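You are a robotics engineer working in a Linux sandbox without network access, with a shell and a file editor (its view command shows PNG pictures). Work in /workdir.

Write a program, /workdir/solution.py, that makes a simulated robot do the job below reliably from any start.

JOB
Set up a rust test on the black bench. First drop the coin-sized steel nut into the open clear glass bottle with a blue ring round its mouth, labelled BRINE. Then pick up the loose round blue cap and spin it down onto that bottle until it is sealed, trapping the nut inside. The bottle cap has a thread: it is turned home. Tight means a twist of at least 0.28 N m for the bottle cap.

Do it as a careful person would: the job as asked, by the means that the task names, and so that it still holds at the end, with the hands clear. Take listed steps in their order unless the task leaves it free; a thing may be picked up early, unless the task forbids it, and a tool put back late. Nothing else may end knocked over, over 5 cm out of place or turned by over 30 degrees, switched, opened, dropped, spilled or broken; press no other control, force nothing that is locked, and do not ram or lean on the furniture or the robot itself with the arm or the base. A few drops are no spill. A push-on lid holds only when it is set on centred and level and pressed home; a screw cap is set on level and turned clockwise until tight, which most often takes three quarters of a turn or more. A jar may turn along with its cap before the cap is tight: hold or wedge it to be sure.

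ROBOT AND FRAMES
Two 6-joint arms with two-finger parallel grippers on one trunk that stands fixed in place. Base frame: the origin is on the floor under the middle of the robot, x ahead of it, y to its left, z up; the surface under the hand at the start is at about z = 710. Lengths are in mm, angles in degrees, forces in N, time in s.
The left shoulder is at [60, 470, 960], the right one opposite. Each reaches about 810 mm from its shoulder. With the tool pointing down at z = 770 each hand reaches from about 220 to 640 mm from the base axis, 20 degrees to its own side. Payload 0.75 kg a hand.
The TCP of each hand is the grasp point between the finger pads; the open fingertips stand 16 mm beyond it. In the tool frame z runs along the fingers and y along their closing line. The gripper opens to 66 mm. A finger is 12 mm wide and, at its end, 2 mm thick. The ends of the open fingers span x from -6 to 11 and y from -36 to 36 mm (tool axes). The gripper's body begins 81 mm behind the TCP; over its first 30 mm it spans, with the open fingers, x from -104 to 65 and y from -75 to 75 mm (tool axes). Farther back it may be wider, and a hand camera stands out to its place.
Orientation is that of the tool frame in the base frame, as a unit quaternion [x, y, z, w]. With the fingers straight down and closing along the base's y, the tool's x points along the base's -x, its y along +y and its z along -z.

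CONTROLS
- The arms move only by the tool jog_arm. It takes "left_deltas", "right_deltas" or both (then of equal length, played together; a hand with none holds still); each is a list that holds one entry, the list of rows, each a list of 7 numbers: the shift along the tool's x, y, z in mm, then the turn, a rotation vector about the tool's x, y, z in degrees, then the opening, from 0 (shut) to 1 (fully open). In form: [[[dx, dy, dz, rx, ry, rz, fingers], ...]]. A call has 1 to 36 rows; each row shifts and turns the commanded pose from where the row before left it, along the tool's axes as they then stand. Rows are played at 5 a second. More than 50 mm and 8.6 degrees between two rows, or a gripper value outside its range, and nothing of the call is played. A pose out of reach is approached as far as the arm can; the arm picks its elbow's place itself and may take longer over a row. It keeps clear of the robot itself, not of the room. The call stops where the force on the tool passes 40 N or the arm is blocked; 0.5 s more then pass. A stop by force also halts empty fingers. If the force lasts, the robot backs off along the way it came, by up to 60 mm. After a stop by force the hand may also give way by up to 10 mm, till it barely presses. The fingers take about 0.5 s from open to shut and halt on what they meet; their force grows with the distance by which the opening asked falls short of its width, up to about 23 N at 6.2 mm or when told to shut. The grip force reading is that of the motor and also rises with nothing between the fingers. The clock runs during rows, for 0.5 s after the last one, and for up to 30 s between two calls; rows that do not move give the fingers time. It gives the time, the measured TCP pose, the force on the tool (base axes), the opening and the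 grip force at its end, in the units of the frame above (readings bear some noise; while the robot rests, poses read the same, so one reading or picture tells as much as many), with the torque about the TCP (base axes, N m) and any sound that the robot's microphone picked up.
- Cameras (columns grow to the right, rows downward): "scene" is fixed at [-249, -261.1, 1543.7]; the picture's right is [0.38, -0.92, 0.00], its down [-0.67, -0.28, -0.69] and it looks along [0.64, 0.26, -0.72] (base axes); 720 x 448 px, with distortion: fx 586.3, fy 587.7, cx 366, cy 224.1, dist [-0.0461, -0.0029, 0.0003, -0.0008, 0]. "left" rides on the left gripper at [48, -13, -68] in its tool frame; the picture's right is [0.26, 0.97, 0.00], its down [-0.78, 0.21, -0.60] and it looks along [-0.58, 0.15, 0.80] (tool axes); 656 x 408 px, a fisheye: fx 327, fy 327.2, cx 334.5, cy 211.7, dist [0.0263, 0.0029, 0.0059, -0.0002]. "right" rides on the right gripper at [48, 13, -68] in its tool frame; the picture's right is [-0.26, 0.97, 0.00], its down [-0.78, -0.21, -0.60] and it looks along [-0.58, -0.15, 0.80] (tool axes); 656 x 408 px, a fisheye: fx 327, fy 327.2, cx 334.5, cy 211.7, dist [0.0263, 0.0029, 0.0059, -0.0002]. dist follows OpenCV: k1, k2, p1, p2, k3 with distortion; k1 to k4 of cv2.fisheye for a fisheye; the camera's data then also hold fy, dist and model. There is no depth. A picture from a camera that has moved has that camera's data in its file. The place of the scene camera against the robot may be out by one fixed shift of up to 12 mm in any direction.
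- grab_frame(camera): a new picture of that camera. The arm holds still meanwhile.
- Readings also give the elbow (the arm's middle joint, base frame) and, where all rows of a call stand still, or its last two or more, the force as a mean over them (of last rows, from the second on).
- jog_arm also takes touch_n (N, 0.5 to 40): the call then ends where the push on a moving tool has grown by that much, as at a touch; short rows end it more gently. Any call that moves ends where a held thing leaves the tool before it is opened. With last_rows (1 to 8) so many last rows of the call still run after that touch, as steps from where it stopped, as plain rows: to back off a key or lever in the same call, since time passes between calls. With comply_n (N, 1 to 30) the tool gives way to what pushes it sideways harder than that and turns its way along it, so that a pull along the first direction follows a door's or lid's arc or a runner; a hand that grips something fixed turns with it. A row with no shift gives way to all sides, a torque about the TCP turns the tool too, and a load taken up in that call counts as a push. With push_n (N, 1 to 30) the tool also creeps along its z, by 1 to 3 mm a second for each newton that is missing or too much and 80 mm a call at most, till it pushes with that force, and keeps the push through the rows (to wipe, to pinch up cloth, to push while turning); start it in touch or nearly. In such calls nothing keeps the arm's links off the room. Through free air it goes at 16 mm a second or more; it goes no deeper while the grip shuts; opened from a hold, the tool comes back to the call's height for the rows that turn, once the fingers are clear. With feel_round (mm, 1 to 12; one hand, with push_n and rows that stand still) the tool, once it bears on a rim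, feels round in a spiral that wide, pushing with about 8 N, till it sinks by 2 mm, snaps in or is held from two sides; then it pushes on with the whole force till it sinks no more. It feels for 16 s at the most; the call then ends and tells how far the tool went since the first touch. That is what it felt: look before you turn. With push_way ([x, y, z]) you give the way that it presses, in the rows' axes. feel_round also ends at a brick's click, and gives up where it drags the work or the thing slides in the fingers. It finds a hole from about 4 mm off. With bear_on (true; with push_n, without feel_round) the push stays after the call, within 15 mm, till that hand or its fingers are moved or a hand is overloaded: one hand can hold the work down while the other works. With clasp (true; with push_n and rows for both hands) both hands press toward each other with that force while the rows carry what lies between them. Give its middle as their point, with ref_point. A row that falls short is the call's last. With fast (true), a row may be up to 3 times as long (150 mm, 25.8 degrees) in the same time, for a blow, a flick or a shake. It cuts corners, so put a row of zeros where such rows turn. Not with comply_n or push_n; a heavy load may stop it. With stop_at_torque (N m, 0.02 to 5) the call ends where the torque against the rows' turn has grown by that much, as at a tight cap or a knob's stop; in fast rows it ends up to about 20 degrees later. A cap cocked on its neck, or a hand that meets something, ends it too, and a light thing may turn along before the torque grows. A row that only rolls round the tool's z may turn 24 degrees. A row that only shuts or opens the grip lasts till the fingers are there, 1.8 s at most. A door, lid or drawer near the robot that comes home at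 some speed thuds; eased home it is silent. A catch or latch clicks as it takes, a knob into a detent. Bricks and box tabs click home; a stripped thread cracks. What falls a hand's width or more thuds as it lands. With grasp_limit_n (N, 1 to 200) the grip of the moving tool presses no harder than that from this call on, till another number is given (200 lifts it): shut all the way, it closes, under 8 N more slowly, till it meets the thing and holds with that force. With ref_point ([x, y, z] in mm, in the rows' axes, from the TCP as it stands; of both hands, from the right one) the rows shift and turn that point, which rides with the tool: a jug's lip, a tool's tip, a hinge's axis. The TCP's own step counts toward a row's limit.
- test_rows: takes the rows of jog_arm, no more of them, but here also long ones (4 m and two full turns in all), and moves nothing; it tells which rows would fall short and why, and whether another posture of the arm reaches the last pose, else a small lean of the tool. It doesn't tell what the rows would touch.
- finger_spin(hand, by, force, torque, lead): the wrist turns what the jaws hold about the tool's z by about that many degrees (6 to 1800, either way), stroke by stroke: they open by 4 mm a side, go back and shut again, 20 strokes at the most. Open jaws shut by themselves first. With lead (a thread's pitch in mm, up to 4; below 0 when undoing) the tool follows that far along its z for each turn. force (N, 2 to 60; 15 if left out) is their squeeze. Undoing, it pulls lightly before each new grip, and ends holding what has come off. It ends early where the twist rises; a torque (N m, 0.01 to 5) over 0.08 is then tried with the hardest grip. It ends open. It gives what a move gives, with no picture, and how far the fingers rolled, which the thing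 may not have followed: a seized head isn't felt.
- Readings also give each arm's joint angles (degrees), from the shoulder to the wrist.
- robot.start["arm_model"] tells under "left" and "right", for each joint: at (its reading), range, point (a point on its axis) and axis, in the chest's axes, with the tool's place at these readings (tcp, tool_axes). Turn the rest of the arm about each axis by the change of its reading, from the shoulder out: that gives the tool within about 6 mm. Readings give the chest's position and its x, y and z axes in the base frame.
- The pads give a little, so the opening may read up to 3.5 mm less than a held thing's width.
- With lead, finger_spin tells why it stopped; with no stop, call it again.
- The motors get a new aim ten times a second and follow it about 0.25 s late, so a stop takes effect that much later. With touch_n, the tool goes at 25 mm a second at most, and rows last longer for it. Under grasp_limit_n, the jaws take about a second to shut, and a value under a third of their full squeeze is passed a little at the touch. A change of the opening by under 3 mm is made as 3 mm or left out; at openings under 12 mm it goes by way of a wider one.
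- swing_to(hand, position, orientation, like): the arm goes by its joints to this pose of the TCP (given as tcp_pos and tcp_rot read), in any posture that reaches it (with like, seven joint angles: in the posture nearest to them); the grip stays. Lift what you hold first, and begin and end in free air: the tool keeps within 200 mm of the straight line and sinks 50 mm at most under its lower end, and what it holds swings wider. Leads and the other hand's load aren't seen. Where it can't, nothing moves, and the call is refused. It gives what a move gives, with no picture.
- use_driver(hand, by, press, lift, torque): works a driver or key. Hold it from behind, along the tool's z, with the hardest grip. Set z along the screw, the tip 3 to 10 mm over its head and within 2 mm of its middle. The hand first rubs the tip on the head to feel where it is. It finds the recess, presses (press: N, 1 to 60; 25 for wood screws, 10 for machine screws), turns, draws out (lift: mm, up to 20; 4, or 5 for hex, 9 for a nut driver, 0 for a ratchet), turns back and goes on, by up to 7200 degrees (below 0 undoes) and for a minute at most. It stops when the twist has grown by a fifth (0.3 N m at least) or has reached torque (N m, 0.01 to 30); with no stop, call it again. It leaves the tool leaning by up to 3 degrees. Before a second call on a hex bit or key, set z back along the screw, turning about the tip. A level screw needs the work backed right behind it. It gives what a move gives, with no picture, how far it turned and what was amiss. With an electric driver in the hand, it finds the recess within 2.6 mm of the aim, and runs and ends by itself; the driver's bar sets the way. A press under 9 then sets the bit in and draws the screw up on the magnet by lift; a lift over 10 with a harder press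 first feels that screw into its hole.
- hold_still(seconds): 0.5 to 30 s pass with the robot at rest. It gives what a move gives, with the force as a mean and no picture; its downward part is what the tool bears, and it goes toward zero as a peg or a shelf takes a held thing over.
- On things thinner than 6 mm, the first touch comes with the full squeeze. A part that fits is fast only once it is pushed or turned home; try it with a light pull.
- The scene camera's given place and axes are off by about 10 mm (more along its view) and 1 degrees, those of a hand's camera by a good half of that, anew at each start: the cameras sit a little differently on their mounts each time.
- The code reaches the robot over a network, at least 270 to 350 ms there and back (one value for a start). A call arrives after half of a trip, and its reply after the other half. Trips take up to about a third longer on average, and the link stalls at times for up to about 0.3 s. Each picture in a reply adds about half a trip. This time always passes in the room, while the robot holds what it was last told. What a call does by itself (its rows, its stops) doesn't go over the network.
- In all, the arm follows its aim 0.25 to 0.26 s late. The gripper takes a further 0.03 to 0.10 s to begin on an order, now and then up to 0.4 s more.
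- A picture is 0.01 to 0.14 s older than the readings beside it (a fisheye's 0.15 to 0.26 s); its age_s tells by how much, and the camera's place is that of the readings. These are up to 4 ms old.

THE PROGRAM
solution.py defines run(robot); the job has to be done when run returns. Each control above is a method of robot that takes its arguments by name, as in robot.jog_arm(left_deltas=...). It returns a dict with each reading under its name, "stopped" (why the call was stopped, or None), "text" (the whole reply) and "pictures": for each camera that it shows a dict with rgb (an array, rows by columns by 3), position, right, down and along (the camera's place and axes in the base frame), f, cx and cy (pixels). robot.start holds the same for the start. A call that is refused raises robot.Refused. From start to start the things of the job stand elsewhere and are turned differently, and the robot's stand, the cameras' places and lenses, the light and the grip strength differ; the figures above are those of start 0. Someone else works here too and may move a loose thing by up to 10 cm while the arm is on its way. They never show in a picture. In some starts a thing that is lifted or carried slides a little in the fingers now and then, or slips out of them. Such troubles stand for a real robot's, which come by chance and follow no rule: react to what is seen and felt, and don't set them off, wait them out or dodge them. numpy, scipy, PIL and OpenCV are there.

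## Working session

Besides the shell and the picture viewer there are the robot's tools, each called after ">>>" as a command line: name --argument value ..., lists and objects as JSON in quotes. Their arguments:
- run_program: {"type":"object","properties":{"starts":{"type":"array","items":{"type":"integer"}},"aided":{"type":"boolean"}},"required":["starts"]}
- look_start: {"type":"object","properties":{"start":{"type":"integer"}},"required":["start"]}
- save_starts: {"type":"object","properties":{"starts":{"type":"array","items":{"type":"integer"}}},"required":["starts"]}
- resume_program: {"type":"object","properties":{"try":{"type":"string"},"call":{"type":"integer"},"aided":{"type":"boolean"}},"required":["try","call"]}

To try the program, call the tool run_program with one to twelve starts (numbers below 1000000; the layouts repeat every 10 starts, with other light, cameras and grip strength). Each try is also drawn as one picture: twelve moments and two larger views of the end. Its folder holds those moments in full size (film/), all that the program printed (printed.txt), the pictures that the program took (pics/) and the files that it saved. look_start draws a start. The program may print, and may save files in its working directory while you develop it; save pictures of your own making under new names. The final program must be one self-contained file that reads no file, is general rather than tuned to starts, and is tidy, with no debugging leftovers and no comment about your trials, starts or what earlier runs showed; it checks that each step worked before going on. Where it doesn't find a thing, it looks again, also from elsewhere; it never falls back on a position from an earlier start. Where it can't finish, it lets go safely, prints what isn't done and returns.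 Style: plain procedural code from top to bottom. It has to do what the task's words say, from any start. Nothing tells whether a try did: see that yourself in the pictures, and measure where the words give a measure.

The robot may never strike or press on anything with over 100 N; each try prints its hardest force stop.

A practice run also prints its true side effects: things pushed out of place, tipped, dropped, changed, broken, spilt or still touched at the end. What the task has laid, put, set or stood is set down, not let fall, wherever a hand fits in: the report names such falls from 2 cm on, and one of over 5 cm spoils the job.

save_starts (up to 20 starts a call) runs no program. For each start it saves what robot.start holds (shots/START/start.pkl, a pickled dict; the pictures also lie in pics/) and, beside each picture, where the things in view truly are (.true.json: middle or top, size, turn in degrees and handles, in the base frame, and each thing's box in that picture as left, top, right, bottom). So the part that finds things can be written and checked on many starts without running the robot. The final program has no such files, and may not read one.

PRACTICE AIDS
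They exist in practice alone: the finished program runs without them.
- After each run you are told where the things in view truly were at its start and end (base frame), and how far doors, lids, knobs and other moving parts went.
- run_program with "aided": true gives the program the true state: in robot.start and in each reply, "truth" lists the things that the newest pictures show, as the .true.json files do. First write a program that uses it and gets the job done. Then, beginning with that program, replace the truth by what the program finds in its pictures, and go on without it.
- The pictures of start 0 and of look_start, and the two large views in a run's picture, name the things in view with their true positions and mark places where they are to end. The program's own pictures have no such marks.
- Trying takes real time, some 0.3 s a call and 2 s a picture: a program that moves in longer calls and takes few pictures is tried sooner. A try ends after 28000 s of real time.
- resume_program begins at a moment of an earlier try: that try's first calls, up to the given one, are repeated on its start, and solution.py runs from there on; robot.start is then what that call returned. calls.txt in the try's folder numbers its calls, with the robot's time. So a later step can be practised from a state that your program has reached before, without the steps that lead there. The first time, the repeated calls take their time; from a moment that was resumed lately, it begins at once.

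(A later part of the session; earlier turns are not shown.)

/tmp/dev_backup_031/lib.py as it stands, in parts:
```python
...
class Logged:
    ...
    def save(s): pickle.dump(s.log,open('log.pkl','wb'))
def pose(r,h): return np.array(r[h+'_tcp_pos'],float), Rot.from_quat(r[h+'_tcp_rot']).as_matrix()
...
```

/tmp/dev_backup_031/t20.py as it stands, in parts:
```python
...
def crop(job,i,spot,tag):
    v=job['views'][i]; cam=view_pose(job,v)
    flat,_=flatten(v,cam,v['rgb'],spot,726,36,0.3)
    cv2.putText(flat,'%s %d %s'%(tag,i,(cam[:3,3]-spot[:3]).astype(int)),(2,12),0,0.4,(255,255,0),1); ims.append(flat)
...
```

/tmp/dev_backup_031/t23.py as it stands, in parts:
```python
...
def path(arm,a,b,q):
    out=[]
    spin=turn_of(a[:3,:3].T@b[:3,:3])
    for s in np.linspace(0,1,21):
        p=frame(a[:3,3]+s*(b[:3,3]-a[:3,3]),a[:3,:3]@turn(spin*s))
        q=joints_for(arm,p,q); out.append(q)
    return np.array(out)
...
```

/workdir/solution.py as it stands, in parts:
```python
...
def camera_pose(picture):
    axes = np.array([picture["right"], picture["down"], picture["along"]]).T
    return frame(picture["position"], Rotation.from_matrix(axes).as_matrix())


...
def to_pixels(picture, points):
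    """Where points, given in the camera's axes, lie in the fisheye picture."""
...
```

>>> run_program --starts '[210,211,212,213,214,215,216,217,218,219]' --aided false

```text
start 210: the program ran to its end; ended at 629 s after 293 calls; force stops 0; side effects: none; picture: runs/037_start210/film.png
truly, at the start (base frame, mm): nut middle [319.0, -261.0, 714.0], turned -38.0 degrees; lab bottle middle [279.0, -83.0, 780.0], turned 129.0 degrees; bottle cap middle [300.0, 70.0, 718.0], turned -90.0 degrees; marker pen middle [471.0, 97.0, 719.0], turned -176.0 degrees; marker cap middle [476.0, 46.0, 718.0], turned -176.0 degrees; stirrer plate heat dial middle [573.0, 95.0, 760.0], turned to 270.0 degrees (shut 270.0, open 0.0); stirrer plate stir dial middle [573.0, 5.0, 760.0], turned to 0.0 degrees (shut 0.0, open 180.0); conical flask middle [530.0, -120.0, 782.0], turned -90.0 degrees; small lab beaker middle [561.0, 221.0, 748.0], turned -120.0 degrees; pad of report forms middle [490.0, -390.0, 714.0], turned -85.0 degrees; medium lab beaker middle [510.0, 310.0, 757.0], turned -80.0 degrees; lab balance tare button middle [641.0, -400.0, 771.0], slid to -0.0 (shut 0.0, open 2.0); petri dish middle [500.0, -240.0, 717.0], turned -90.0 degrees; lab balance side door middle [760.0, -442.0, 902.0], slid to 0.0 (shut 0.0, open 108.0); blue bottle cap middle [660.0, 350.0, 878.0], turned -90.0 degrees
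truly, at the end (base frame, mm): lab bottle middle [272.0, -85.0, 780.0], turned 128.0 degrees; bottle cap middle [272.0, -85.0, 846.0], turned 9.0 degrees; medium lab beaker middle [510.0, 310.0, 757.0], turned -80.0 degrees; first strip end middle [470.0, 404.0, 711.0], turned to 0.0 degrees (shut 0.0, open 90.0); pad of report forms middle [490.0, -390.0, 714.0], turned -85.0 degrees; petri dish middle [500.0, -240.0, 717.0], turned -90.0 degrees; small lab beaker middle [561.0, 221.0, 748.0], turned -120.0 degrees; aluminium strip middle [470.0, 454.0, 711.0], turned -90.0 degrees; blue bottle cap middle [660.0, 350.0, 878.0], turned -90.0 degrees; second strip end middle [501.0, 419.0, 711.0], turned to 0.0 degrees (shut 0.0, open 90.0); marker pen middle [471.0, 97.0, 719.0], turned -176.0 degrees; conical flask middle [530.0, -120.0, 782.0], turned -90.0 degrees; third strip end middle [538.0, 407.0, 711.0], turned to 0.0 degrees (shut 0.0, open 90.0); aluminium strip middle [501.0, 469.0, 711.0], turned -90.0 degrees; aluminium strip middle [538.0, 457.0, 711.0], turned -90.0 degrees; spent specimen piece middle [465.0, 525.0, 711.0], turned 180.0 degrees
truly, parts that move: stirrer plate heat dial turns from 270 (shut) to 0 (open) degrees: 270 at the start, 270 to 270 on the way, 270 at the end; stirrer plate stir dial turns from 0 (shut) to 180 (open) degrees: 0 at the start, 0 to 0 on the way, 0 at the end; lab balance tare button slides from 0 (shut) to 2 (open) mm: -0 at the start, -0 to -0 on the way, -0 at the end; lab balance side door slides from 0 (shut) to 108 (open) mm: 0 at the start, 0 to 0 on the way, 0 at the end; first strip end turns from 0 (shut) to 90 (open) degrees: 0 at the start, 0 to 0 on the way, 0 at the end; second strip end turns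 from 0 (shut) to 90 (open) degrees: 0 at the start, 0 to 0 on the way, 0 at the end; third strip end turns from 0 (shut) to 90 (open) degrees: 0 at the start, 0 to 0 on the way, 0 at the end; green buffer plunger slides from 0 (shut) to 19 (open) mm: -0 at the start, -0 to -0 on the way, -0 at the end
Done: the nut is in the bottle and the cap is tight, at a twist of 0.58 N m as read.

start 211: the program ran to its end; ended at 702 s after 327 calls; force stops 0; side effects: none; picture: runs/037_start211/film.png
truly, at the start (base frame, mm): nut middle [317.0, -183.0, 714.0], turned 170.0 degrees; lab bottle middle [257.0, -18.0, 780.0], turned 13.0 degrees; bottle cap middle [300.0, 120.0, 718.0], turned -90.0 degrees; conical flask middle [530.0, -70.0, 782.0], turned -90.0 degrees; petri dish middle [500.0, -190.0, 717.0], turned -90.0 degrees; marker pen middle [471.0, 147.0, 719.0], turned -176.0 degrees; marker cap middle [476.0, 96.0, 718.0], turned -176.0 degrees; stirrer plate heat dial middle [573.0, 145.0, 760.0], turned to 270.0 degrees (shut 270.0, open 0.0); stirrer plate stir dial middle [573.0, 55.0, 760.0], turned to 0.0 degrees (shut 0.0, open 180.0); pad of report forms middle [490.0, -340.0, 714.0], turned -85.0 degrees; small lab beaker middle [561.0, 271.0, 748.0], turned -120.0 degrees; medium lab beaker middle [510.0, 360.0, 757.0], turned -80.0 degrees; measuring cylinder middle [700.0, -90.0, 835.0], turned -90.0 degrees
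truly, at the end (base frame, mm): lab bottle middle [253.0, -15.0, 780.0], turned -2.0 degrees; bottle cap middle [253.0, -15.0, 846.0], turned 11.0 degrees; medium lab beaker middle [510.0, 360.0, 757.0], turned -80.0 degrees; pad of report forms middle [490.0, -340.0, 714.0], turned -85.0 degrees; petri dish middle [500.0, -190.0, 717.0], turned -90.0 degrees; marker pen middle [471.0, 147.0, 719.0], turned -176.0 degrees; small lab beaker middle [561.0, 271.0, 748.0], turned -120.0 degrees; marker cap middle [476.0, 96.0, 718.0], turned -176.0 degrees; stirrer plate heat dial middle [573.0, 145.0, 760.0], turned to 270.0 degrees (shut 270.0, open 0.0); conical flask middle [530.0, -70.0, 782.0], turned -90.0 degrees; lab balance tare button middle [641.0, -350.0, 771.0], slid to -0.0 (shut 0.0, open 2.0); water bottle middle [660.0, 400.0, 796.0], turned -90.0 degrees
truly, parts that move: stirrer plate heat dial turns from 270 (shut) to 0 (open) degrees: 270 at the start, 270 to 270 on the way, 270 at the end; stirrer plate stir dial turns from 0 (shut) to 180 (open) degrees: 0 at the start, 0 to 0 on the way, 0 at the end; first strip end turns from 0 (shut) to 90 (open) degrees: 0 at the start, 0 to 0 on the way, 0 at the end; second strip end turns from 0 (shut) to 90 (open) degrees: 0 at the start, 0 to 0 on the way, 0 at the end; lab balance tare button slides from 0 (shut) to 2 (open) mm: -0 at the start, -0 to -0 on the way, -0 at the end; third strip end turns from 0 (shut) to 90 (open) degrees: 0 at the start, 0 to 0 on the way, 0 at the end; fourth strip end turns from 0 (shut) to 90 (open) degrees: 0 at the start, 0 to 0 on the way, 0 at the end; lab balance side door slides from 0 (shut) to 108 (open) mm: 0 at the start, 0 to 0 on the way, 0 at the end
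Done: the nut is in the bottle and the cap is tight, at a twist of 0.67 N m as read.

start 212: the program ran to its end; ended at 851 s after 368 calls; force stops 0; side effects: none; picture: runs/037_start212/film.png
truly, at the start (base frame, mm): nut middle [476.0, -195.0, 714.0], turned -100.0 degrees; lab bottle middle [323.0, -117.0, 780.0], turned 156.0 degrees; bottle cap middle [350.0, 70.0, 718.0], turned -90.0 degrees; marker cap middle [526.0, 46.0, 718.0], turned -176.0 degrees; marker pen middle [521.0, 97.0, 719.0], turned -176.0 degrees; conical flask middle [580.0, -120.0, 782.0], turned -90.0 degrees; stirrer plate stir dial middle [623.0, 5.0, 760.0], turned to 0.0 degrees (shut 0.0, open 180.0); petri dish middle [550.0, -240.0, 717.0], turned -90.0 degrees
truly, at the end (base frame, mm): lab bottle middle [322.0, -118.0, 780.0], turned 156.0 degrees; bottle cap middle [322.0, -118.0, 846.0], turned 16.0 degrees; medium lab beaker middle [560.0, 310.0, 757.0], turned -80.0 degrees; first strip end middle [520.0, 404.0, 711.0], turned to 0.0 degrees (shut 0.0, open 90.0); pad of report forms middle [540.0, -390.0, 714.0], turned -85.0 degrees; petri dish middle [550.0, -240.0, 717.0], turned -90.0 degrees; aluminium strip middle [520.0, 454.0, 711.0], turned -90.0 degrees; second strip end middle [551.0, 419.0, 711.0], turned to 0.0 degrees (shut 0.0, open 90.0); marker pen middle [521.0, 97.0, 719.0], turned -176.0 degrees; small lab beaker middle [611.0, 221.0, 748.0], turned -120.0 degrees; conical flask middle [580.0, -120.0, 782.0], turned -90.0 degrees; aluminium strip middle [551.0, 469.0, 711.0], turned -90.0 degrees; third strip end middle [588.0, 407.0, 711.0], turned to 0.0 degrees (shut 0.0, open 90.0); blue bottle cap middle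 [710.0, 350.0, 878.0], turned -90.0 degrees; spent specimen piece middle [515.0, 525.0, 711.0], turned 180.0 degrees; green buffer plunger middle [530.0, 587.0, 764.0], slid to -0.0 (shut 0.0, open 19.0)
truly, parts that move: stirrer plate stir dial turns from 0 (shut) to 180 (open) degrees: 0 at the start, 0 to 0 on the way, 0 at the end; first strip end turns from 0 (shut) to 90 (open) degrees: 0 at the start, 0 to 0 on the way, 0 at the end; second strip end turns from 0 (shut) to 90 (open) degrees: 0 at the start, 0 to 0 on the way, 0 at the end; third strip end turns from 0 (shut) to 90 (open) degrees: 0 at the start, 0 to 0 on the way, 0 at the end; green buffer plunger slides from 0 (shut) to 19 (open) mm: -0 at the start, -0 to -0 on the way, -0 at the end; stirrer plate heat dial turns from 270 (shut) to 0 (open) degrees: 270 at the start, 270 to 270 on the way, 270 at the end; fourth strip end turns from 0 (shut) to 90 (open) degrees: 0 at the start, 0 to 0 on the way, 0 at the end; lab balance tare button slides from 0 (shut) to 2 (open) mm: -0 at the start, -0 to -0 on the way, -0 at the end
Done: the nut is in the bottle and the cap is tight, at a twist of 0.68 N m as read.

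start 213: the program ran to its end; ended at 710 s after 329 calls; force stops 0; side effects: none; picture: runs/037_start213/film.png
truly, at the start (base frame, mm): nut middle [264.0, -193.0, 714.0], turned -150.0 degrees; lab bottle middle [414.0, 62.0, 780.0], turned -101.0 degrees; bottle cap middle [300.0, 170.0, 718.0], turned -90.0 degrees; marker pen middle [471.0, 197.0, 719.0], turned -176.0 degrees; marker cap middle [476.0, 146.0, 718.0], turned -176.0 degrees; stirrer plate heat dial middle [573.0, 195.0, 760.0], turned to 270.0 degrees (shut 270.0, open 0.0); stirrer plate stir dial middle [573.0, 105.0, 760.0], turned to 0.0 degrees (shut 0.0, open 180.0); conical flask middle [530.0, -20.0, 782.0], turned -90.0 degrees; small lab beaker middle [561.0, 321.0, 748.0], turned -120.0 degrees; petri dish middle [500.0, -140.0, 717.0], turned -90.0 degrees; medium lab beaker middle [510.0, 410.0, 757.0], turned -80.0 degrees
truly, at the end (base frame, mm): lab bottle middle [408.0, 63.0, 780.0], turned -111.0 degrees; bottle cap middle [408.0, 63.0, 846.0], turned 50.0 degrees; pad of report forms middle [490.0, -290.0, 714.0], turned -85.0 degrees; marker pen middle [471.0, 197.0, 719.0], turned -176.0 degrees; medium lab beaker middle [510.0, 410.0, 757.0], turned -80.0 degrees; small lab beaker middle [561.0, 321.0, 748.0], turned -120.0 degrees; marker cap middle [476.0, 146.0, 718.0], turned -176.0 degrees; petri dish middle [500.0, -140.0, 717.0], turned -90.0 degrees; stirrer plate heat dial middle [573.0, 195.0, 760.0], turned to 270.0 degrees (shut 270.0, open 0.0); lab balance tare button middle [641.0, -300.0, 771.0], slid to -0.0 (shut 0.0, open 2.0); stirrer plate stir dial middle [573.0, 105.0, 760.0], turned to 0.0 degrees (shut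 0.0, open 180.0); conical flask middle [530.0, -20.0, 782.0], turned -90.0 degrees
truly, parts that move: stirrer plate heat dial turns from 270 (shut) to 0 (open) degrees: 270 at the start, 270 to 270 on the way, 270 at the end; stirrer plate stir dial turns from 0 (shut) to 180 (open) degrees: 0 at the start, 0 to 0 on the way, 0 at the end; first strip end turns from 0 (shut) to 90 (open) degrees: 0 at the start, 0 to 0 on the way, 0 at the end; second strip end turns from 0 (shut) to 90 (open) degrees: 0 at the start, 0 to 0 on the way, 0 at the end; lab balance tare button slides from 0 (shut) to 2 (open) mm: -0 at the start, -0 to -0 on the way, -0 at the end; third strip end turns from 0 (shut) to 90 (open) degrees: 0 at the start, 0 to 0 on the way, 0 at the end; lab balance side door slides from 0 (shut) to 108 (open) mm: 0 at the start, 0 to 0 on the way, 0 at the end
Done: the nut is in the bottle and the cap is tight, at a twist of 0.57 N m as read.

start 214: the program ran to its end; ended at 748 s after 332 calls; force stops 0; side effects: none; picture: runs/037_start214/film.png
truly, at the start (base frame, mm): nut middle [427.0, -74.0, 714.0], turned -165.0 degrees; lab bottle middle [291.0, -2.0, 780.0], turned 120.0 degrees; bottle cap middle [300.0, 120.0, 718.0], turned -90.0 degrees; conical flask middle [530.0, -70.0, 782.0], turned -90.0 degrees; marker pen middle [471.0, 147.0, 719.0], turned -176.0 degrees; marker cap middle [476.0, 96.0, 718.0], turned -176.0 degrees; stirrer plate heat dial middle [573.0, 145.0, 760.0], turned to 270.0 degrees (shut 270.0, open 0.0); stirrer plate stir dial middle [573.0, 55.0, 760.0], turned to 0.0 degrees (shut 0.0, open 180.0); petri dish middle [500.0, -190.0, 717.0], turned -90.0 degrees; small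 lab beaker middle [561.0, 271.0, 748.0], turned -120.0 degrees; medium lab beaker middle [510.0, 360.0, 757.0], turned -80.0 degrees; pad of report forms middle [490.0, -340.0, 714.0], turned -85.0 degrees; measuring cylinder middle [700.0, -90.0, 835.0], turned -90.0 degrees
truly, at the end (base frame, mm): lab bottle middle [289.0, -2.0, 780.0], turned 116.0 degrees; bottle cap middle [289.0, -2.0, 846.0], turned -75.0 degrees; medium lab beaker middle [510.0, 360.0, 757.0], turned -80.0 degrees; pad of report forms middle [490.0, -340.0, 714.0], turned -85.0 degrees; marker pen middle [471.0, 147.0, 719.0], turned -176.0 degrees; small lab beaker middle [561.0, 271.0, 748.0], turned -120.0 degrees; first strip end middle [470.0, 454.0, 711.0], turned to 0.0 degrees (shut 0.0, open 90.0); petri dish middle [500.0, -190.0, 717.0], turned -90.0 degrees; blue bottle cap middle [660.0, 400.0, 878.0], turned -90.0 degrees; marker cap middle [476.0, 96.0, 718.0], turned -176.0 degrees; stirrer plate heat dial middle [573.0, 145.0, 760.0], turned to 270.0 degrees (shut 270.0, open 0.0); second strip end middle [501.0, 469.0, 711.0], turned to 0.0 degrees (shut 0.0, open 90.0); aluminium strip middle [470.0, 504.0, 711.0], turned -90.0 degrees; third strip end middle [538.0, 457.0, 711.0], turned to 0.0 degrees (shut 0.0, open 90.0); aluminium strip middle [501.0, 519.0, 711.0], turned -90.0 degrees; conical flask middle [530.0, -70.0, 782.0], turned -90.0 degrees
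truly, parts that move: stirrer plate heat dial turns from 270 (shut) to 0 (open) degrees: 270 at the start, 270 to 270 on the way, 270 at the end; stirrer plate stir dial turns from 0 (shut) to 180 (open) degrees: 0 at the start, 0 to 0 on the way, 0 at the end; first strip end turns from 0 (shut) to 90 (open) degrees: 0 at the start, 0 to 0 on the way, 0 at the end; second strip end turns from 0 (shut) to 90 (open) degrees: 0 at the start, 0 to 0 on the way, 0 at the end; third strip end turns from 0 (shut) to 90 (open) degrees: 0 at the start, 0 to 0 on the way, 0 at the end; lab balance tare button slides from 0 (shut) to 2 (open) mm: -0 at the start, -0 to -0 on the way, -0 at the end; lab balance side door slides from 0 (shut) to 108 (open) mm: 0 at the start, 0 to 0 on the way, 0 at the end
Done: the nut is in the bottle and the cap is tight, at a twist of 0.57 N m as read.

start 215: the program ran to its end; ended at 647 s after 290 calls; force stops 0; side effects: none; picture: runs/037_start215/film.png
truly, at the start (base frame, mm): nut middle [412.0, -125.0, 714.0], turned -175.0 degrees; lab bottle middle [430.0, -10.0, 780.0], turned 106.0 degrees; bottle cap middle [300.0, 170.0, 718.0], turned -90.0 degrees; petri dish middle [500.0, -140.0, 717.0], turned -90.0 degrees; conical flask middle [530.0, -20.0, 782.0], turned -90.0 degrees; pad of report forms middle [490.0, -290.0, 714.0], turned -85.0 degrees; marker cap middle [476.0, 146.0, 718.0], turned -176.0 degrees; marker pen middle [471.0, 197.0, 719.0], turned -176.0 degrees; stirrer plate heat dial middle [573.0, 195.0, 760.0], turned to 270.0 degrees (shut 270.0, open 0.0); stirrer plate stir dial middle [573.0, 105.0, 760.0], turned to 0.0 degrees (shut 0.0, open 180.0); lab balance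 tare button middle [641.0, -300.0, 771.0], slid to -0.0 (shut 0.0, open 2.0); small lab beaker middle [561.0, 321.0, 748.0], turned -120.0 degrees
truly, at the end (base frame, mm): lab bottle middle [427.0, -10.0, 780.0], turned 106.0 degrees; marker pen middle [471.0, 197.0, 719.0], turned -176.0 degrees; medium lab beaker middle [510.0, 410.0, 757.0], turned -80.0 degrees; pad of report forms middle [490.0, -290.0, 714.0], turned -85.0 degrees; bottle cap middle [427.0, -10.0, 846.0], turned 70.0 degrees; small lab beaker middle [561.0, 321.0, 748.0], turned -120.0 degrees; marker cap middle [476.0, 146.0, 718.0], turned -176.0 degrees; stirrer plate heat dial middle [573.0, 195.0, 760.0], turned to 270.0 degrees (shut 270.0, open 0.0); petri dish middle [500.0, -140.0, 717.0], turned -90.0 degrees; lab balance tare button middle [641.0, -300.0, 771.0], slid to -0.0 (shut 0.0, open 2.0); stirrer plate stir dial middle [573.0, 105.0, 760.0], turned to 0.0 degrees (shut 0.0, open 180.0); conical flask middle [530.0, -20.0, 782.0], turned -90.0 degrees
truly, parts that move: stirrer plate heat dial turns from 270 (shut) to 0 (open) degrees: 270 at the start, 270 to 270 on the way, 270 at the end; stirrer plate stir dial turns from 0 (shut) to 180 (open) degrees: 0 at the start, 0 to 0 on the way, 0 at the end; lab balance tare button slides from 0 (shut) to 2 (open) mm: -0 at the start, -0 to -0 on the way, -0 at the end; first strip end turns from 0 (shut) to 90 (open) degrees: 0 at the start, 0 to 0 on the way, 0 at the end; second strip end turns from 0 (shut) to 90 (open) degrees: 0 at the start, 0 to 0 on the way, 0 at the end; third strip end turns from 0 (shut) to 90 (open) degrees: 0 at the start, 0 to 0 on the way, 0 at the end; lab balance side door slides from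 0 (shut) to 108 (open) mm: 0 at the start, 0 to 0 on the way, 0 at the end
Done: the nut is in the bottle and the cap is tight, at a twist of 0.59 N m as read.

start 216: the program ran to its end; ended at 713 s after 329 calls; force stops 0; side effects: none; picture: runs/037_start216/film.png
truly, at the start (base frame, mm): nut middle [450.0, -185.0, 714.0], turned 142.0 degrees; lab bottle middle [432.0, 16.0, 780.0], turned 75.0 degrees; bottle cap middle [350.0, 120.0, 718.0], turned -90.0 degrees; petri dish middle [550.0, -190.0, 717.0], turned -90.0 degrees; conical flask middle [580.0, -70.0, 782.0], turned -90.0 degrees; pad of report forms middle [540.0, -340.0, 714.0], turned -85.0 degrees; marker pen middle [521.0, 147.0, 719.0], turned -176.0 degrees; marker cap middle [526.0, 96.0, 718.0], turned -176.0 degrees; lab balance tare button middle [691.0, -350.0, 771.0], slid to -0.0 (shut 0.0, open 2.0)
truly, at the end (base frame, mm): lab bottle middle [429.0, 20.0, 780.0], turned 75.0 degrees; bottle cap middle [429.0, 20.0, 846.0], turned 55.0 degrees; medium lab beaker middle [560.0, 360.0, 757.0], turned -80.0 degrees; pad of report forms middle [540.0, -340.0, 714.0], turned -85.0 degrees; marker pen middle [521.0, 147.0, 719.0], turned -176.0 degrees; petri dish middle [550.0, -190.0, 717.0], turned -90.0 degrees; small lab beaker middle [611.0, 271.0, 748.0], turned -120.0 degrees; marker cap middle [526.0, 96.0, 718.0], turned -176.0 degrees; stirrer plate heat dial middle [623.0, 145.0, 760.0], turned to 270.0 degrees (shut 270.0, open 0.0); blue bottle cap middle [710.0, 400.0, 878.0], turned -90.0 degrees; conical flask middle [580.0, -70.0, 782.0], turned -90.0 degrees; third strip end middle [588.0, 457.0, 711.0], turned to 0.0 degrees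 (shut 0.0, open 90.0)
truly, parts that move: lab balance tare button slides from 0 (shut) to 2 (open) mm: -0 at the start, -0 to -0 on the way, -0 at the end; first strip end turns from 0 (shut) to 90 (open) degrees: 0 at the start, 0 to 0 on the way, 0 at the end; second strip end turns from 0 (shut) to 90 (open) degrees: 0 at the start, 0 to 0 on the way, 0 at the end; stirrer plate heat dial turns from 270 (shut) to 0 (open) degrees: 270 at the start, 270 to 270 on the way, 270 at the end; stirrer plate stir dial turns from 0 (shut) to 180 (open) degrees: 0 at the start, 0 to 0 on the way, 0 at the end; third strip end turns from 0 (shut) to 90 (open) degrees: 0 at the start, 0 to 0 on the way, 0 at the end; fourth strip end turns from 0 (shut) to 90 (open) degrees: 0 at the start, 0 to 0 on the way, 0 at the end; lab balance side door slides from 0 (shut) to 108 (open) mm: 0 at the start, 0 to 0 on the way, 0 at the end
Done: the nut is in the bottle and the cap is tight, at a twist of 0.62 N m as read.

start 217: the program ran to its end; ended at 584 s after 264 calls; force stops 0; side effects: none; picture: runs/037_start217/film.png
truly, at the start (base frame, mm): nut middle [339.0, -185.0, 714.0], turned 46.0 degrees; lab bottle middle [352.0, -87.0, 780.0], turned 145.0 degrees; bottle cap middle [300.0, 120.0, 718.0], turned -90.0 degrees; pad of report forms middle [490.0, -340.0, 714.0], turned -85.0 degrees; marker cap middle [476.0, 96.0, 718.0], turned -176.0 degrees; conical flask middle [530.0, -70.0, 782.0], turned -90.0 degrees; petri dish middle [500.0, -190.0, 717.0], turned -90.0 degrees; stirrer plate stir dial middle [573.0, 55.0, 760.0], turned to 0.0 degrees (shut 0.0, open 180.0); marker pen middle [471.0, 147.0, 719.0], turned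 -176.0 degrees; stirrer plate heat dial middle [573.0, 145.0, 760.0], turned to 270.0 degrees (shut 270.0, open 0.0); lab balance tare button middle [641.0, -350.0, 771.0], slid to -0.0 (shut 0.0, open 2.0); lab balance side door middle [760.0, -392.0, 902.0], slid to 0.0 (shut 0.0, open 108.0); small lab beaker middle [561.0, 271.0, 748.0], turned -120.0 degrees; measuring cylinder middle [700.0, -90.0, 835.0], turned -90.0 degrees; balance pan middle [761.0, -290.0, 803.0], turned -90.0 degrees
truly, at the end (base frame, mm): lab bottle middle [344.0, -92.0, 780.0], turned 138.0 degrees; bottle cap middle [344.0, -92.0, 846.0], turned 4.0 degrees; medium lab beaker middle [510.0, 360.0, 757.0], turned -80.0 degrees; pad of report forms middle [490.0, -340.0, 714.0], turned -85.0 degrees; marker pen middle [471.0, 147.0, 719.0], turned -176.0 degrees; small lab beaker middle [561.0, 271.0, 748.0], turned -120.0 degrees; first strip end middle [470.0, 454.0, 711.0], turned to 0.0 degrees (shut 0.0, open 90.0); petri dish middle [500.0, -190.0, 717.0], turned -90.0 degrees; blue bottle cap middle [660.0, 400.0, 878.0], turned -90.0 degrees; marker cap middle [476.0, 96.0, 718.0], turned -176.0 degrees; second strip end middle [501.0, 469.0, 711.0], turned to 0.0 degrees (shut 0.0, open 90.0); aluminium strip middle [470.0, 504.0, 711.0], turned -90.0 degrees; stirrer plate heat dial middle [573.0, 145.0, 760.0], turned to 270.0 degrees (shut 270.0, open 0.0); third strip end middle [538.0, 457.0, 711.0], turned to 0.0 degrees (shut 0.0, open 90.0); conical flask middle [530.0, -70.0, 782.0], turned -90.0 degrees; aluminium strip middle [501.0, 519.0, 711.0], turned -90.0 degrees
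truly, parts that move: stirrer plate stir dial turns from 0 (shut) to 180 (open) degrees: 0 at the start, 0 to 0 on the way, 0 at the end; stirrer plate heat dial turns from 270 (shut) to 0 (open) degrees: 270 at the start, 270 to 270 on the way, 270 at the end; lab balance tare button slides from 0 (shut) to 2 (open) mm: -0 at the start, -0 to -0 on the way, -0 at the end; lab balance side door slides from 0 (shut) to 108 (open) mm: 0 at the start, 0 to 0 on the way, 0 at the end; first strip end turns from 0 (shut) to 90 (open) degrees: 0 at the start, 0 to 0 on the way, 0 at the end; second strip end turns from 0 (shut) to 90 (open) degrees: 0 at the start, 0 to 0 on the way, 0 at the end; third strip end turns from 0 (shut) to 90 (open) degrees: 0 at the start, 0 to 0 on the way, 0 at the end
Done: the nut is in the bottle and the cap is tight, at a twist of 0.57 N m as read.

start 218: the program ran to its end; ended at 650 s after 293 calls; force stops 0; side effects: none; picture: runs/037_start218/film.png
truly, at the start (base frame, mm): nut middle [383.0, -184.0, 714.0], turned -127.0 degrees; lab bottle middle [340.0, 6.0, 780.0], turned 95.0 degrees; bottle cap middle [350.0, 170.0, 718.0], turned -90.0 degrees; marker cap middle [526.0, 146.0, 718.0], turned -176.0 degrees; marker pen middle [521.0, 197.0, 719.0], turned -176.0 degrees; stirrer plate stir dial middle [623.0, 105.0, 760.0], turned to 0.0 degrees (shut 0.0, open 180.0); stirrer plate heat dial middle [623.0, 195.0, 760.0], turned to 270.0 degrees (shut 270.0, open 0.0); conical flask middle [580.0, -20.0, 782.0], turned -90.0 degrees; petri dish middle [550.0, -140.0, 717.0], turned -90.0 degrees; small lab beaker middle [611.0, 321.0, 748.0], turned -120.0 degrees
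truly, at the end (base frame, mm): lab bottle middle [338.0, 8.0, 780.0], turned 93.0 degrees; bottle cap middle [338.0, 8.0, 846.0], turned 22.0 degrees; pad of report forms middle [540.0, -290.0, 714.0], turned -85.0 degrees; marker pen middle [521.0, 197.0, 719.0], turned -176.0 degrees; medium lab beaker middle [560.0, 410.0, 757.0], turned -80.0 degrees; marker cap middle [526.0, 146.0, 718.0], turned -176.0 degrees; petri dish middle [550.0, -140.0, 717.0], turned -90.0 degrees
truly, parts that move: stirrer plate stir dial turns from 0 (shut) to 180 (open) degrees: 0 at the start, 0 to 0 on the way, 0 at the end; stirrer plate heat dial turns from 270 (shut) to 0 (open) degrees: 270 at the start, 270 to 270 on the way, 270 at the end; first strip end turns from 0 (shut) to 90 (open) degrees: 0 at the start, 0 to 0 on the way, 0 at the end; second strip end turns from 0 (shut) to 90 (open) degrees: 0 at the start, 0 to 0 on the way, 0 at the end; third strip end turns from 0 (shut) to 90 (open) degrees: 0 at the start, 0 to 0 on the way, 0 at the end; lab balance tare button slides from 0 (shut) to 2 (open) mm: -0 at the start, -0 to -0 on the way, -0 at the end; lab balance side door slides from 0 (shut) to 108 (open) mm: 0 at the start, 0 to 0 on the way, 0 at the end
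Done: the nut is in the bottle and the cap is tight, at a twist of 0.59 N m as read.

start 219: the program ran to its end; ended at 921 s after 415 calls; force stops 1, the hardest at 40 N; side effects: none; picture: runs/037_start219/film.png
truly, at the start (base frame, mm): nut middle [265.0, -170.0, 714.0], turned 62.0 degrees; lab bottle middle [398.0, -75.0, 780.0], turned 15.0 degrees; bottle cap middle [300.0, 170.0, 718.0], turned -90.0 degrees; conical flask middle [530.0, -20.0, 782.0], turned -90.0 degrees; pad of report forms middle [490.0, -290.0, 714.0], turned -85.0 degrees; marker cap middle [476.0, 146.0, 718.0], turned -176.0 degrees; stirrer plate stir dial middle [573.0, 105.0, 760.0], turned to 0.0 degrees (shut 0.0, open 180.0); petri dish middle [500.0, -140.0, 717.0], turned -90.0 degrees; marker pen middle [471.0, 197.0, 719.0], turned -176.0 degrees; stirrer plate heat dial middle [573.0, 195.0, 760.0], turned to 270.0 degrees (shut 270.0, open 0.0); lab balance tare button middle [641.0, -300.0, 771.0], slid to -0.0 (shut 0.0, open 2.0); lab balance side door middle [760.0, -342.0, 902.0], slid to 0.0 (shut 0.0, open 108.0); measuring cylinder middle [700.0, -40.0, 835.0], turned -90.0 degrees; small lab beaker middle [561.0, 321.0, 748.0], turned -120.0 degrees
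truly, at the end (base frame, mm): lab bottle middle [383.0, -87.0, 780.0], turned 6.0 degrees; bottle cap middle [383.0, -87.0, 846.0], turned 81.0 degrees; marker pen middle [471.0, 197.0, 719.0], turned -176.0 degrees; medium lab beaker middle [510.0, 410.0, 757.0], turned -80.0 degrees; pad of report forms middle [490.0, -290.0, 714.0], turned -85.0 degrees; small lab beaker middle [561.0, 321.0, 748.0], turned -120.0 degrees; marker cap middle [476.0, 146.0, 718.0], turned -176.0 degrees; stirrer plate heat dial middle [573.0, 195.0, 760.0], turned to 270.0 degrees (shut 270.0, open 0.0); first strip end middle [470.0, 504.0, 711.0], turned to 0.0 degrees (shut 0.0, open 90.0); petri dish middle [500.0, -140.0, 717.0], turned -90.0 degrees; blue bottle cap middle [660.0, 450.0, 878.0], turned -90.0 degrees; stirrer plate stir dial middle [573.0, 105.0, 760.0], turned to 0.0 degrees (shut 0.0, open 180.0); second strip end middle [501.0, 519.0, 711.0], turned to 0.0 degrees (shut 0.0, open 90.0); lab balance tare button middle [641.0, -300.0, 771.0], slid to -0.0 (shut 0.0, open 2.0); aluminium strip middle [470.0, 554.0, 711.0], turned -90.0 degrees; third strip end middle [538.0, 507.0, 711.0], turned to 0.0 degrees (shut 0.0, open 90.0)
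truly, parts that move: stirrer plate stir dial turns from 0 (shut) to 180 (open) degrees: 0 at the start, 0 to 0 on the way, 0 at the end; stirrer plate heat dial turns from 270 (shut) to 0 (open) degrees: 270 at the start, 270 to 270 on the way, 270 at the end; lab balance tare button slides from 0 (shut) to 2 (open) mm: -0 at the start, -0 to -0 on the way, -0 at the end; lab balance side door slides from 0 (shut) to 108 (open) mm: 0 at the start, 0 to 0 on the way, 0 at the end; first strip end turns from 0 (shut) to 90 (open) degrees: 0 at the start, 0 to 0 on the way, 0 at the end; second strip end turns from 0 (shut) to 90 (open) degrees: 0 at the start, 0 to 0 on the way, 0 at the end; third strip end turns from 0 (shut) to 90 (open) degrees: 0 at the start, 0 to 0 on the way, 0 at the end
Done: the nut is in the bottle and the cap is tight, at a twist of 0.61 N m as read.
```

```bash
cd /workdir && python3 dev/t30.py runs/037_start21* && python3 - <<'EOF'
from PIL import Image
im=Image.open('/workdir/pics/m_nut.png'); im.resize((960,720),Image.LANCZOS).save('/workdir/pics/m_nut.png')
EOF
for s in 210 211 212 213 214 215 216 217 218 219; do echo -n "$s: "; ls runs/037_start$s/pics | grep png | tail -n +28 | sed 's/.png//;s/_left/L/;s/_right/R/' | tr '\n' ' '; echo; done; grep -v -E "^[0-9]+ [0-9.]+ s [a-z_]+$" runs/037_start219/calls.txt | head
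```

```text
210: 119R 125R 128R 140R 149R 156R 162R 172R 178R 183R 200R 203R 216R 223R 233R 256R 266R 271R 275R 285R 331L 335L 
211: 111R 121R 129R 135R 140R 143R 148R 156R 160R 170R 185R 191R 198R 205L 212L 217L 223L 226L 232L 250L 260L 290L 300L 305L 309L 319L 370L 
212: 120R 125R 129R 144R 154R 160R 167R 170R 173R 177R 181R 184R 191L 195L 198L 204R 208R 212R 215R 218R 222R 226R 229R 233R 238L 242L 245L 248L 251L 256L 259L 262L 267L 273R 279R 283R 292R 296R 302R 307R 334R 345R 354R 358R 369R 414L 
213: 110R 116R 122R 129R 138R 141R 149R 157R 164R 172R 175R 184L 189L 194L 206L 209L 215L 231L 239L 253L 283L 299L 306L 311L 319L 370L 
214: 125R 130R 137R 149R 159R 167R 174R 177R 181R 184R 187R 191R 196L 200L 203L 217R 221R 227L 232L 235L 239L 242L 248L 266L 300L 310R 314R 319R 325R 374L 
215: 118R 123R 127R 139R 147R 152R 159R 166L 170L 173L 177L 181L 188L 201L 220L 231R 240R 246R 253R 275R 295R 331L 
216: 121R 128R 133R 142R 146R 151R 162R 171R 179R 186R 194L 198L 203L 219L 222L 228L 235L 262L 273L 280L 285L 293L 318L 339L 373L 
217: 110R 115R 119R 129R 138R 144R 152R 157R 163R 171R 180R 183R 191R 199R 226R 239R 246R 249R 256R 304L 
218: 121R 125R 132R 143R 153R 157R 165R 172L 177L 183L 195L 198L 204L 213L 243L 255L 266L 271L 277L 334L 
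219: 109R 113R 116R 122R 131R 140R 147R 154L 162L 166L 177L 181L 189L 205L 217L 251L 262R 267R 271R 279R 335R 345R 357R 362R 365R 371R 417R 464L 
```

View /workdir/pics/m_nut.png

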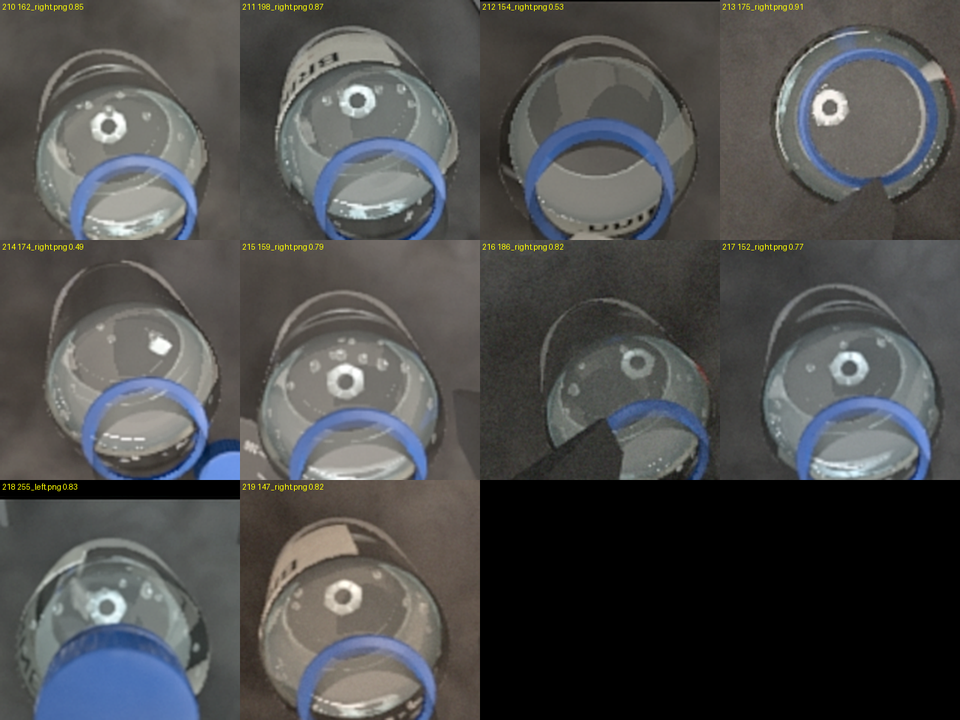

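View /workdir/runs/037_start219/film.png

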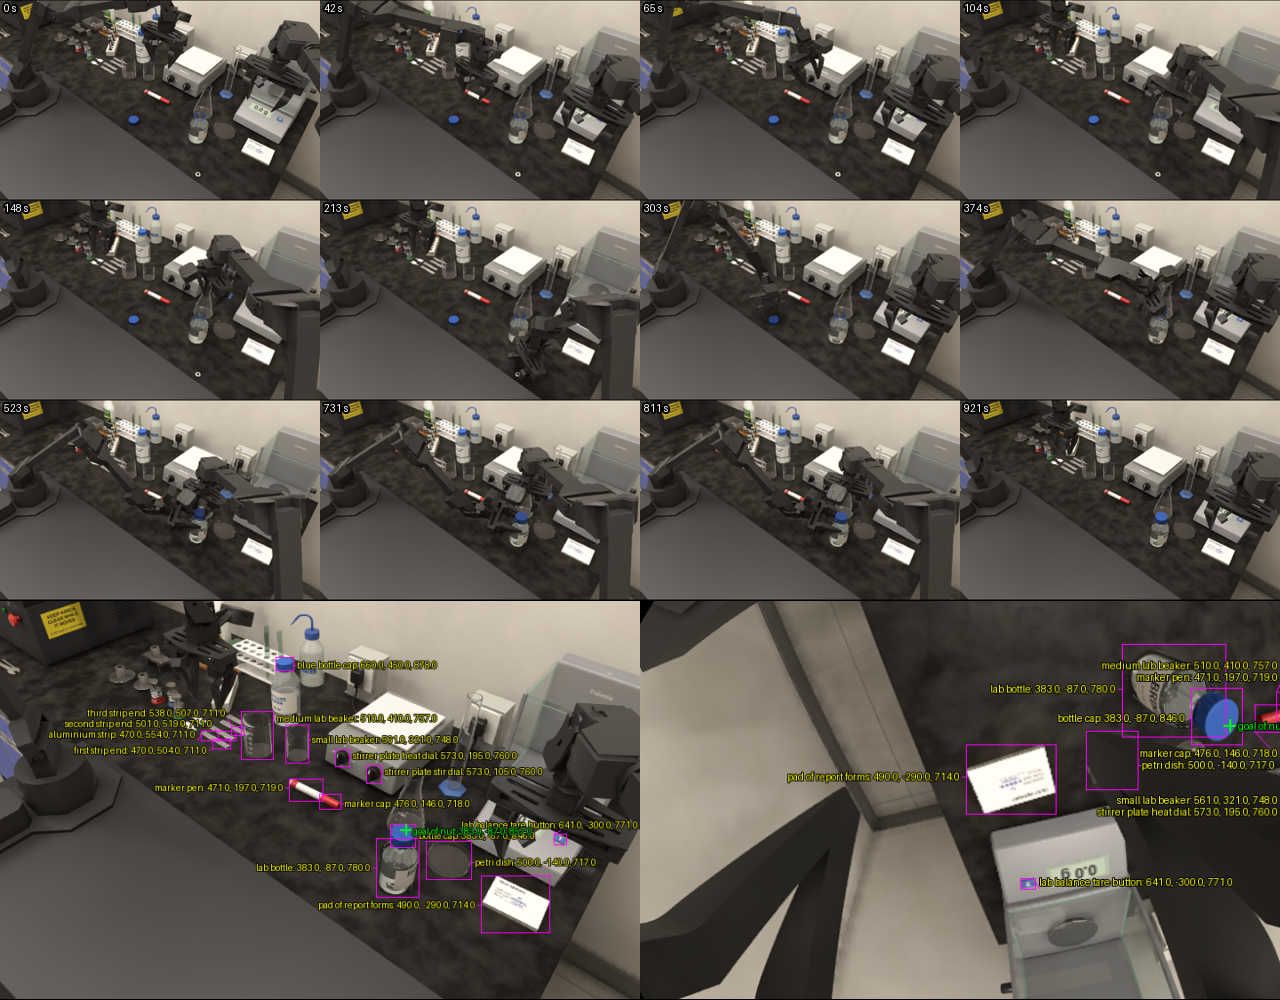

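```bash
cd /workdir && python3 - <<'EOF'
import sys,glob,json,numpy as np
sys.path.insert(0,'/workdir')
import solution as S
from PIL import Image,ImageDraw
tiles=[]
for s,b,l in ((212,(323,-117),'160_right 167_right 173_right 302_right 334_right'),(219,(392,-80),'251_left 279_right 335_right 345_right 371_right')):
  for n in l.split():
    f='runs/037_start%d/pics/%s.png'%(s,n); j=json.load(open(f[:-4]+'.json')); pose=S.camera_pose(j)
    x,y=S.to_pixels(j,(np.r_[b,725 if s==212 else 830]-pose[:3,3])@pose[:3,:3]).round().astype(int)
    r=70 if s==212 else 150
    t=Image.open(f).convert('RGB').crop((x-r,y-r,x+r,y+r)).resize((240,240),Image.LANCZOS).point(lambda v:255*(v/255)**0.8)
    ImageDraw.Draw(t).text((3,3),'%d %s'%(s,n),fill=(255,255,0)); tiles.append(t)
W=Image.new('RGB',(240*5,240*2))
for k,t in enumerate(tiles): W.paste(t,(k%5*240,k//5*240))
W.save('pics/m0.png')
EOF
sed -n 236,305p runs/037_start219/calls.txt | awk '{printf "%s:%.1f%s ", $1,$2-p,substr($4,1,1); p=$2}'; echo; sed -n 241p runs/037_start219/calls.txt
```

```text
236:497.5j 237:1.5h 238:0.3g 239:2.6j 240:2.6j 241:3.3j 242:1.4j 243:1.6j 244:1.5j 245:1.4j 246:1.4j 247:1.4j 248:1.9j 249:2.5j 250:2.2j 251:2.2j 252:2.2j 253:2.3j 254:2.2j 255:2.2j 256:2.2j 257:2.3j 258:2.2j 259:2.2j 260:2.3j 261:2.2j 262:2.2j 263:2.2j 264:1.8j 265:1.8j 266:1.6j 267:2.5j 268:1.8j 269:2.4j 270:2.8j 271:2.3j 272:3.7j 273:1.8j 274:3.0j 275:2.2j 276:6.2j 277:2.2j 278:2.4j 279:1.9j 280:3.4j 281:2.9j 282:3.7s 283:2.9j 284:3.6s 285:4.8j 286:2.7j 287:6.4j 288:4.9j 289:1.4h 290:0.4g 291:7.6j 292:4.8j 293:1.6j 294:3.5j 295:3.6s 296:6.5j 297:3.2j 298:1.4h 299:0.3g 300:9.7j 301:3.2j 302:1.6j 303:3.7s 304:4.6j 305:2.6j 
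241 507.8 s jog_arm
```

View /workdir/pics/m0.png

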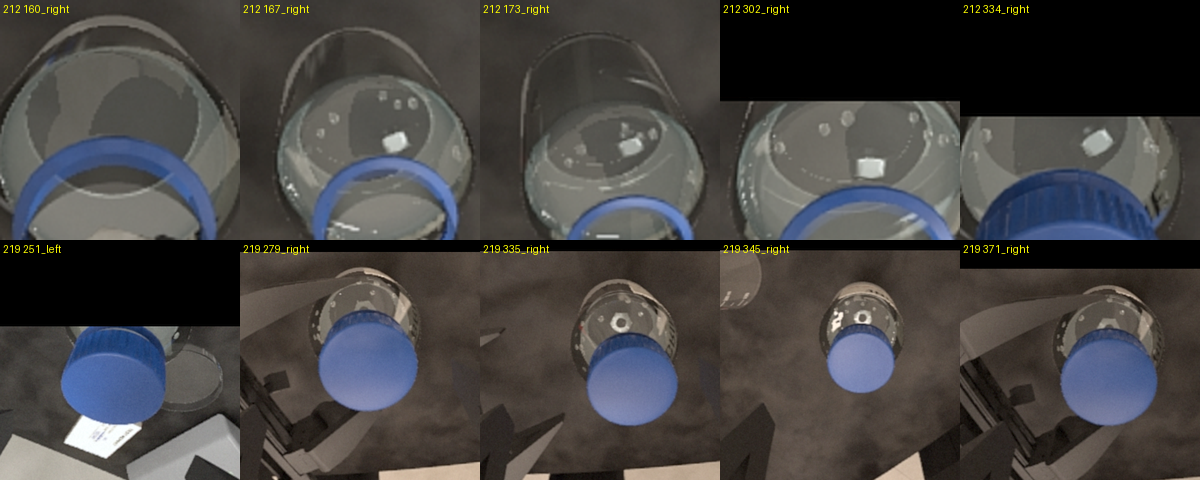

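```bash
cd /workdir && cmp solution.py dev/final_037.py && cat > solution.py <<'EOF'
def run(robot):
    s=robot.start
    print(s['stopped'],[(h,s[h+'_tcp_pos'],s[h+'_force'],s[h+'_moment'],s[h+'_gripper_width'],s[h+'_joint angles']) for h in ('left','right')])
    o=robot.grab_frame(camera='scene')
    print([(t['name'],t['centre'],t['tilt']) for t in o.get('truth',[]) if t['name'] in('bottle cap','lab bottle')])
EOF
```

```text
(no output)
```

>>> resume_program --try "037_start219" --call 266 --aided true

```text
start 219: the program ran to its end; ended at 558 s after 1 calls; force stops 0; side effects: reagent is still touched; reagent/cap is still touched; picture: runs/038_start219/film.png
truly, at the start (base frame, mm): nut middle [265.0, -170.0, 714.0], turned 62.0 degrees; lab bottle middle [398.0, -75.0, 780.0], turned 15.0 degrees; bottle cap middle [300.0, 170.0, 718.0], turned -90.0 degrees; conical flask middle [530.0, -20.0, 782.0], turned -90.0 degrees; pad of report forms middle [490.0, -290.0, 714.0], turned -85.0 degrees; marker cap middle [476.0, 146.0, 718.0], turned -176.0 degrees; stirrer plate stir dial middle [573.0, 105.0, 760.0], turned to 0.0 degrees (shut 0.0, open 180.0); petri dish middle [500.0, -140.0, 717.0], turned -90.0 degrees; marker pen middle [471.0, 197.0, 719.0], turned -176.0 degrees; stirrer plate heat dial middle [573.0, 195.0, 760.0], turned to 270.0 degrees (shut 270.0, open 0.0); lab balance tare button middle [641.0, -300.0, 771.0], slid to -0.0 (shut 0.0, open 2.0); lab balance side door middle [760.0, -342.0, 902.0], slid to 0.0 (shut 0.0, open 108.0); measuring cylinder middle [700.0, -40.0, 835.0], turned -90.0 degrees; small lab beaker middle [561.0, 321.0, 748.0], turned -120.0 degrees
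truly, at the end (base frame, mm): nut middle [394.0, -78.0, 718.0], turned 149.0 degrees; lab bottle middle [394.0, -76.0, 780.0], turned 12.0 degrees; bottle cap middle [394.0, -75.0, 846.0], turned 87.0 degrees; conical flask middle [530.0, -20.0, 782.0], turned -90.0 degrees; petri dish middle [500.0, -140.0, 717.0], turned -90.0 degrees; marker cap middle [476.0, 146.0, 718.0], turned -176.0 degrees; stirrer plate stir dial middle [573.0, 105.0, 760.0], turned to 0.0 degrees (shut 0.0, open 180.0); pad of report forms middle [490.0, -290.0, 714.0], turned -85.0 degrees; marker pen middle [471.0, 197.0, 719.0], turned -176.0 degrees; measuring cylinder middle [700.0, -40.0, 835.0], turned -90.0 degrees; stirrer plate heat dial middle [573.0, 195.0, 760.0], turned to 270.0 degrees (shut 270.0, open 0.0); lab balance tare button middle [641.0, -300.0, 771.0], slid to -0.0 (shut 0.0, open 2.0); stirrer plate middle [715.0, 150.0, 760.0], turned -90.0 degrees; balance pan middle [761.0, -240.0, 803.0], turned -90.0 degrees; lab balance middle [735.0, -240.0, 865.0], turned -90.0 degrees; small lab beaker middle [561.0, 321.0, 748.0], turned -120.0 degrees
truly, parts that move: stirrer plate stir dial turns from 0 (shut) to 180 (open) degrees: 0 at the start, 0 to 0 on the way, 0 at the end; stirrer plate heat dial turns from 270 (shut) to 0 (open) degrees: 270 at the start, 270 to 270 on the way, 270 at the end; lab balance tare button slides from 0 (shut) to 2 (open) mm: -0 at the start, -0 to -0 on the way, -0 at the end; lab balance side door slides from 0 (shut) to 108 (open) mm: 0 at the start, 0 to 0 on the way, 0 at the end; first strip end turns from 0 (shut) to 90 (open) degrees: 0 at the start, 0 to 0 on the way, 0 at the end; second strip end turns from 0 (shut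) to 90 (open) degrees: 0 at the start, 0 to 0 on the way, 0 at the end; third strip end turns from 0 (shut) to 90 (open) degrees: 0 at the start, 0 to 0 on the way, 0 at the end
None [('left', [385.7, -74.5, 820.9], [0.8, -2.3, 12.8], [0.03, 0.12, -0.49], 59.7, [54.5, 55.8, 0.0, 92.5, -17.3, -58.6, 8.6]), ('right', [396.6, -78.2, 856.6], [8.4, 10.5, 0.1], [0.25, 0.11, 0.55], 39.9, [50.2, 40.2, 0.0, 68.3, -2.3, 73.6, 88.8])]
[('lab bottle', [394.0, -76.0, 780.0], 1), ('bottle cap', [394.0, -75.0, 846.0], 1)]
```

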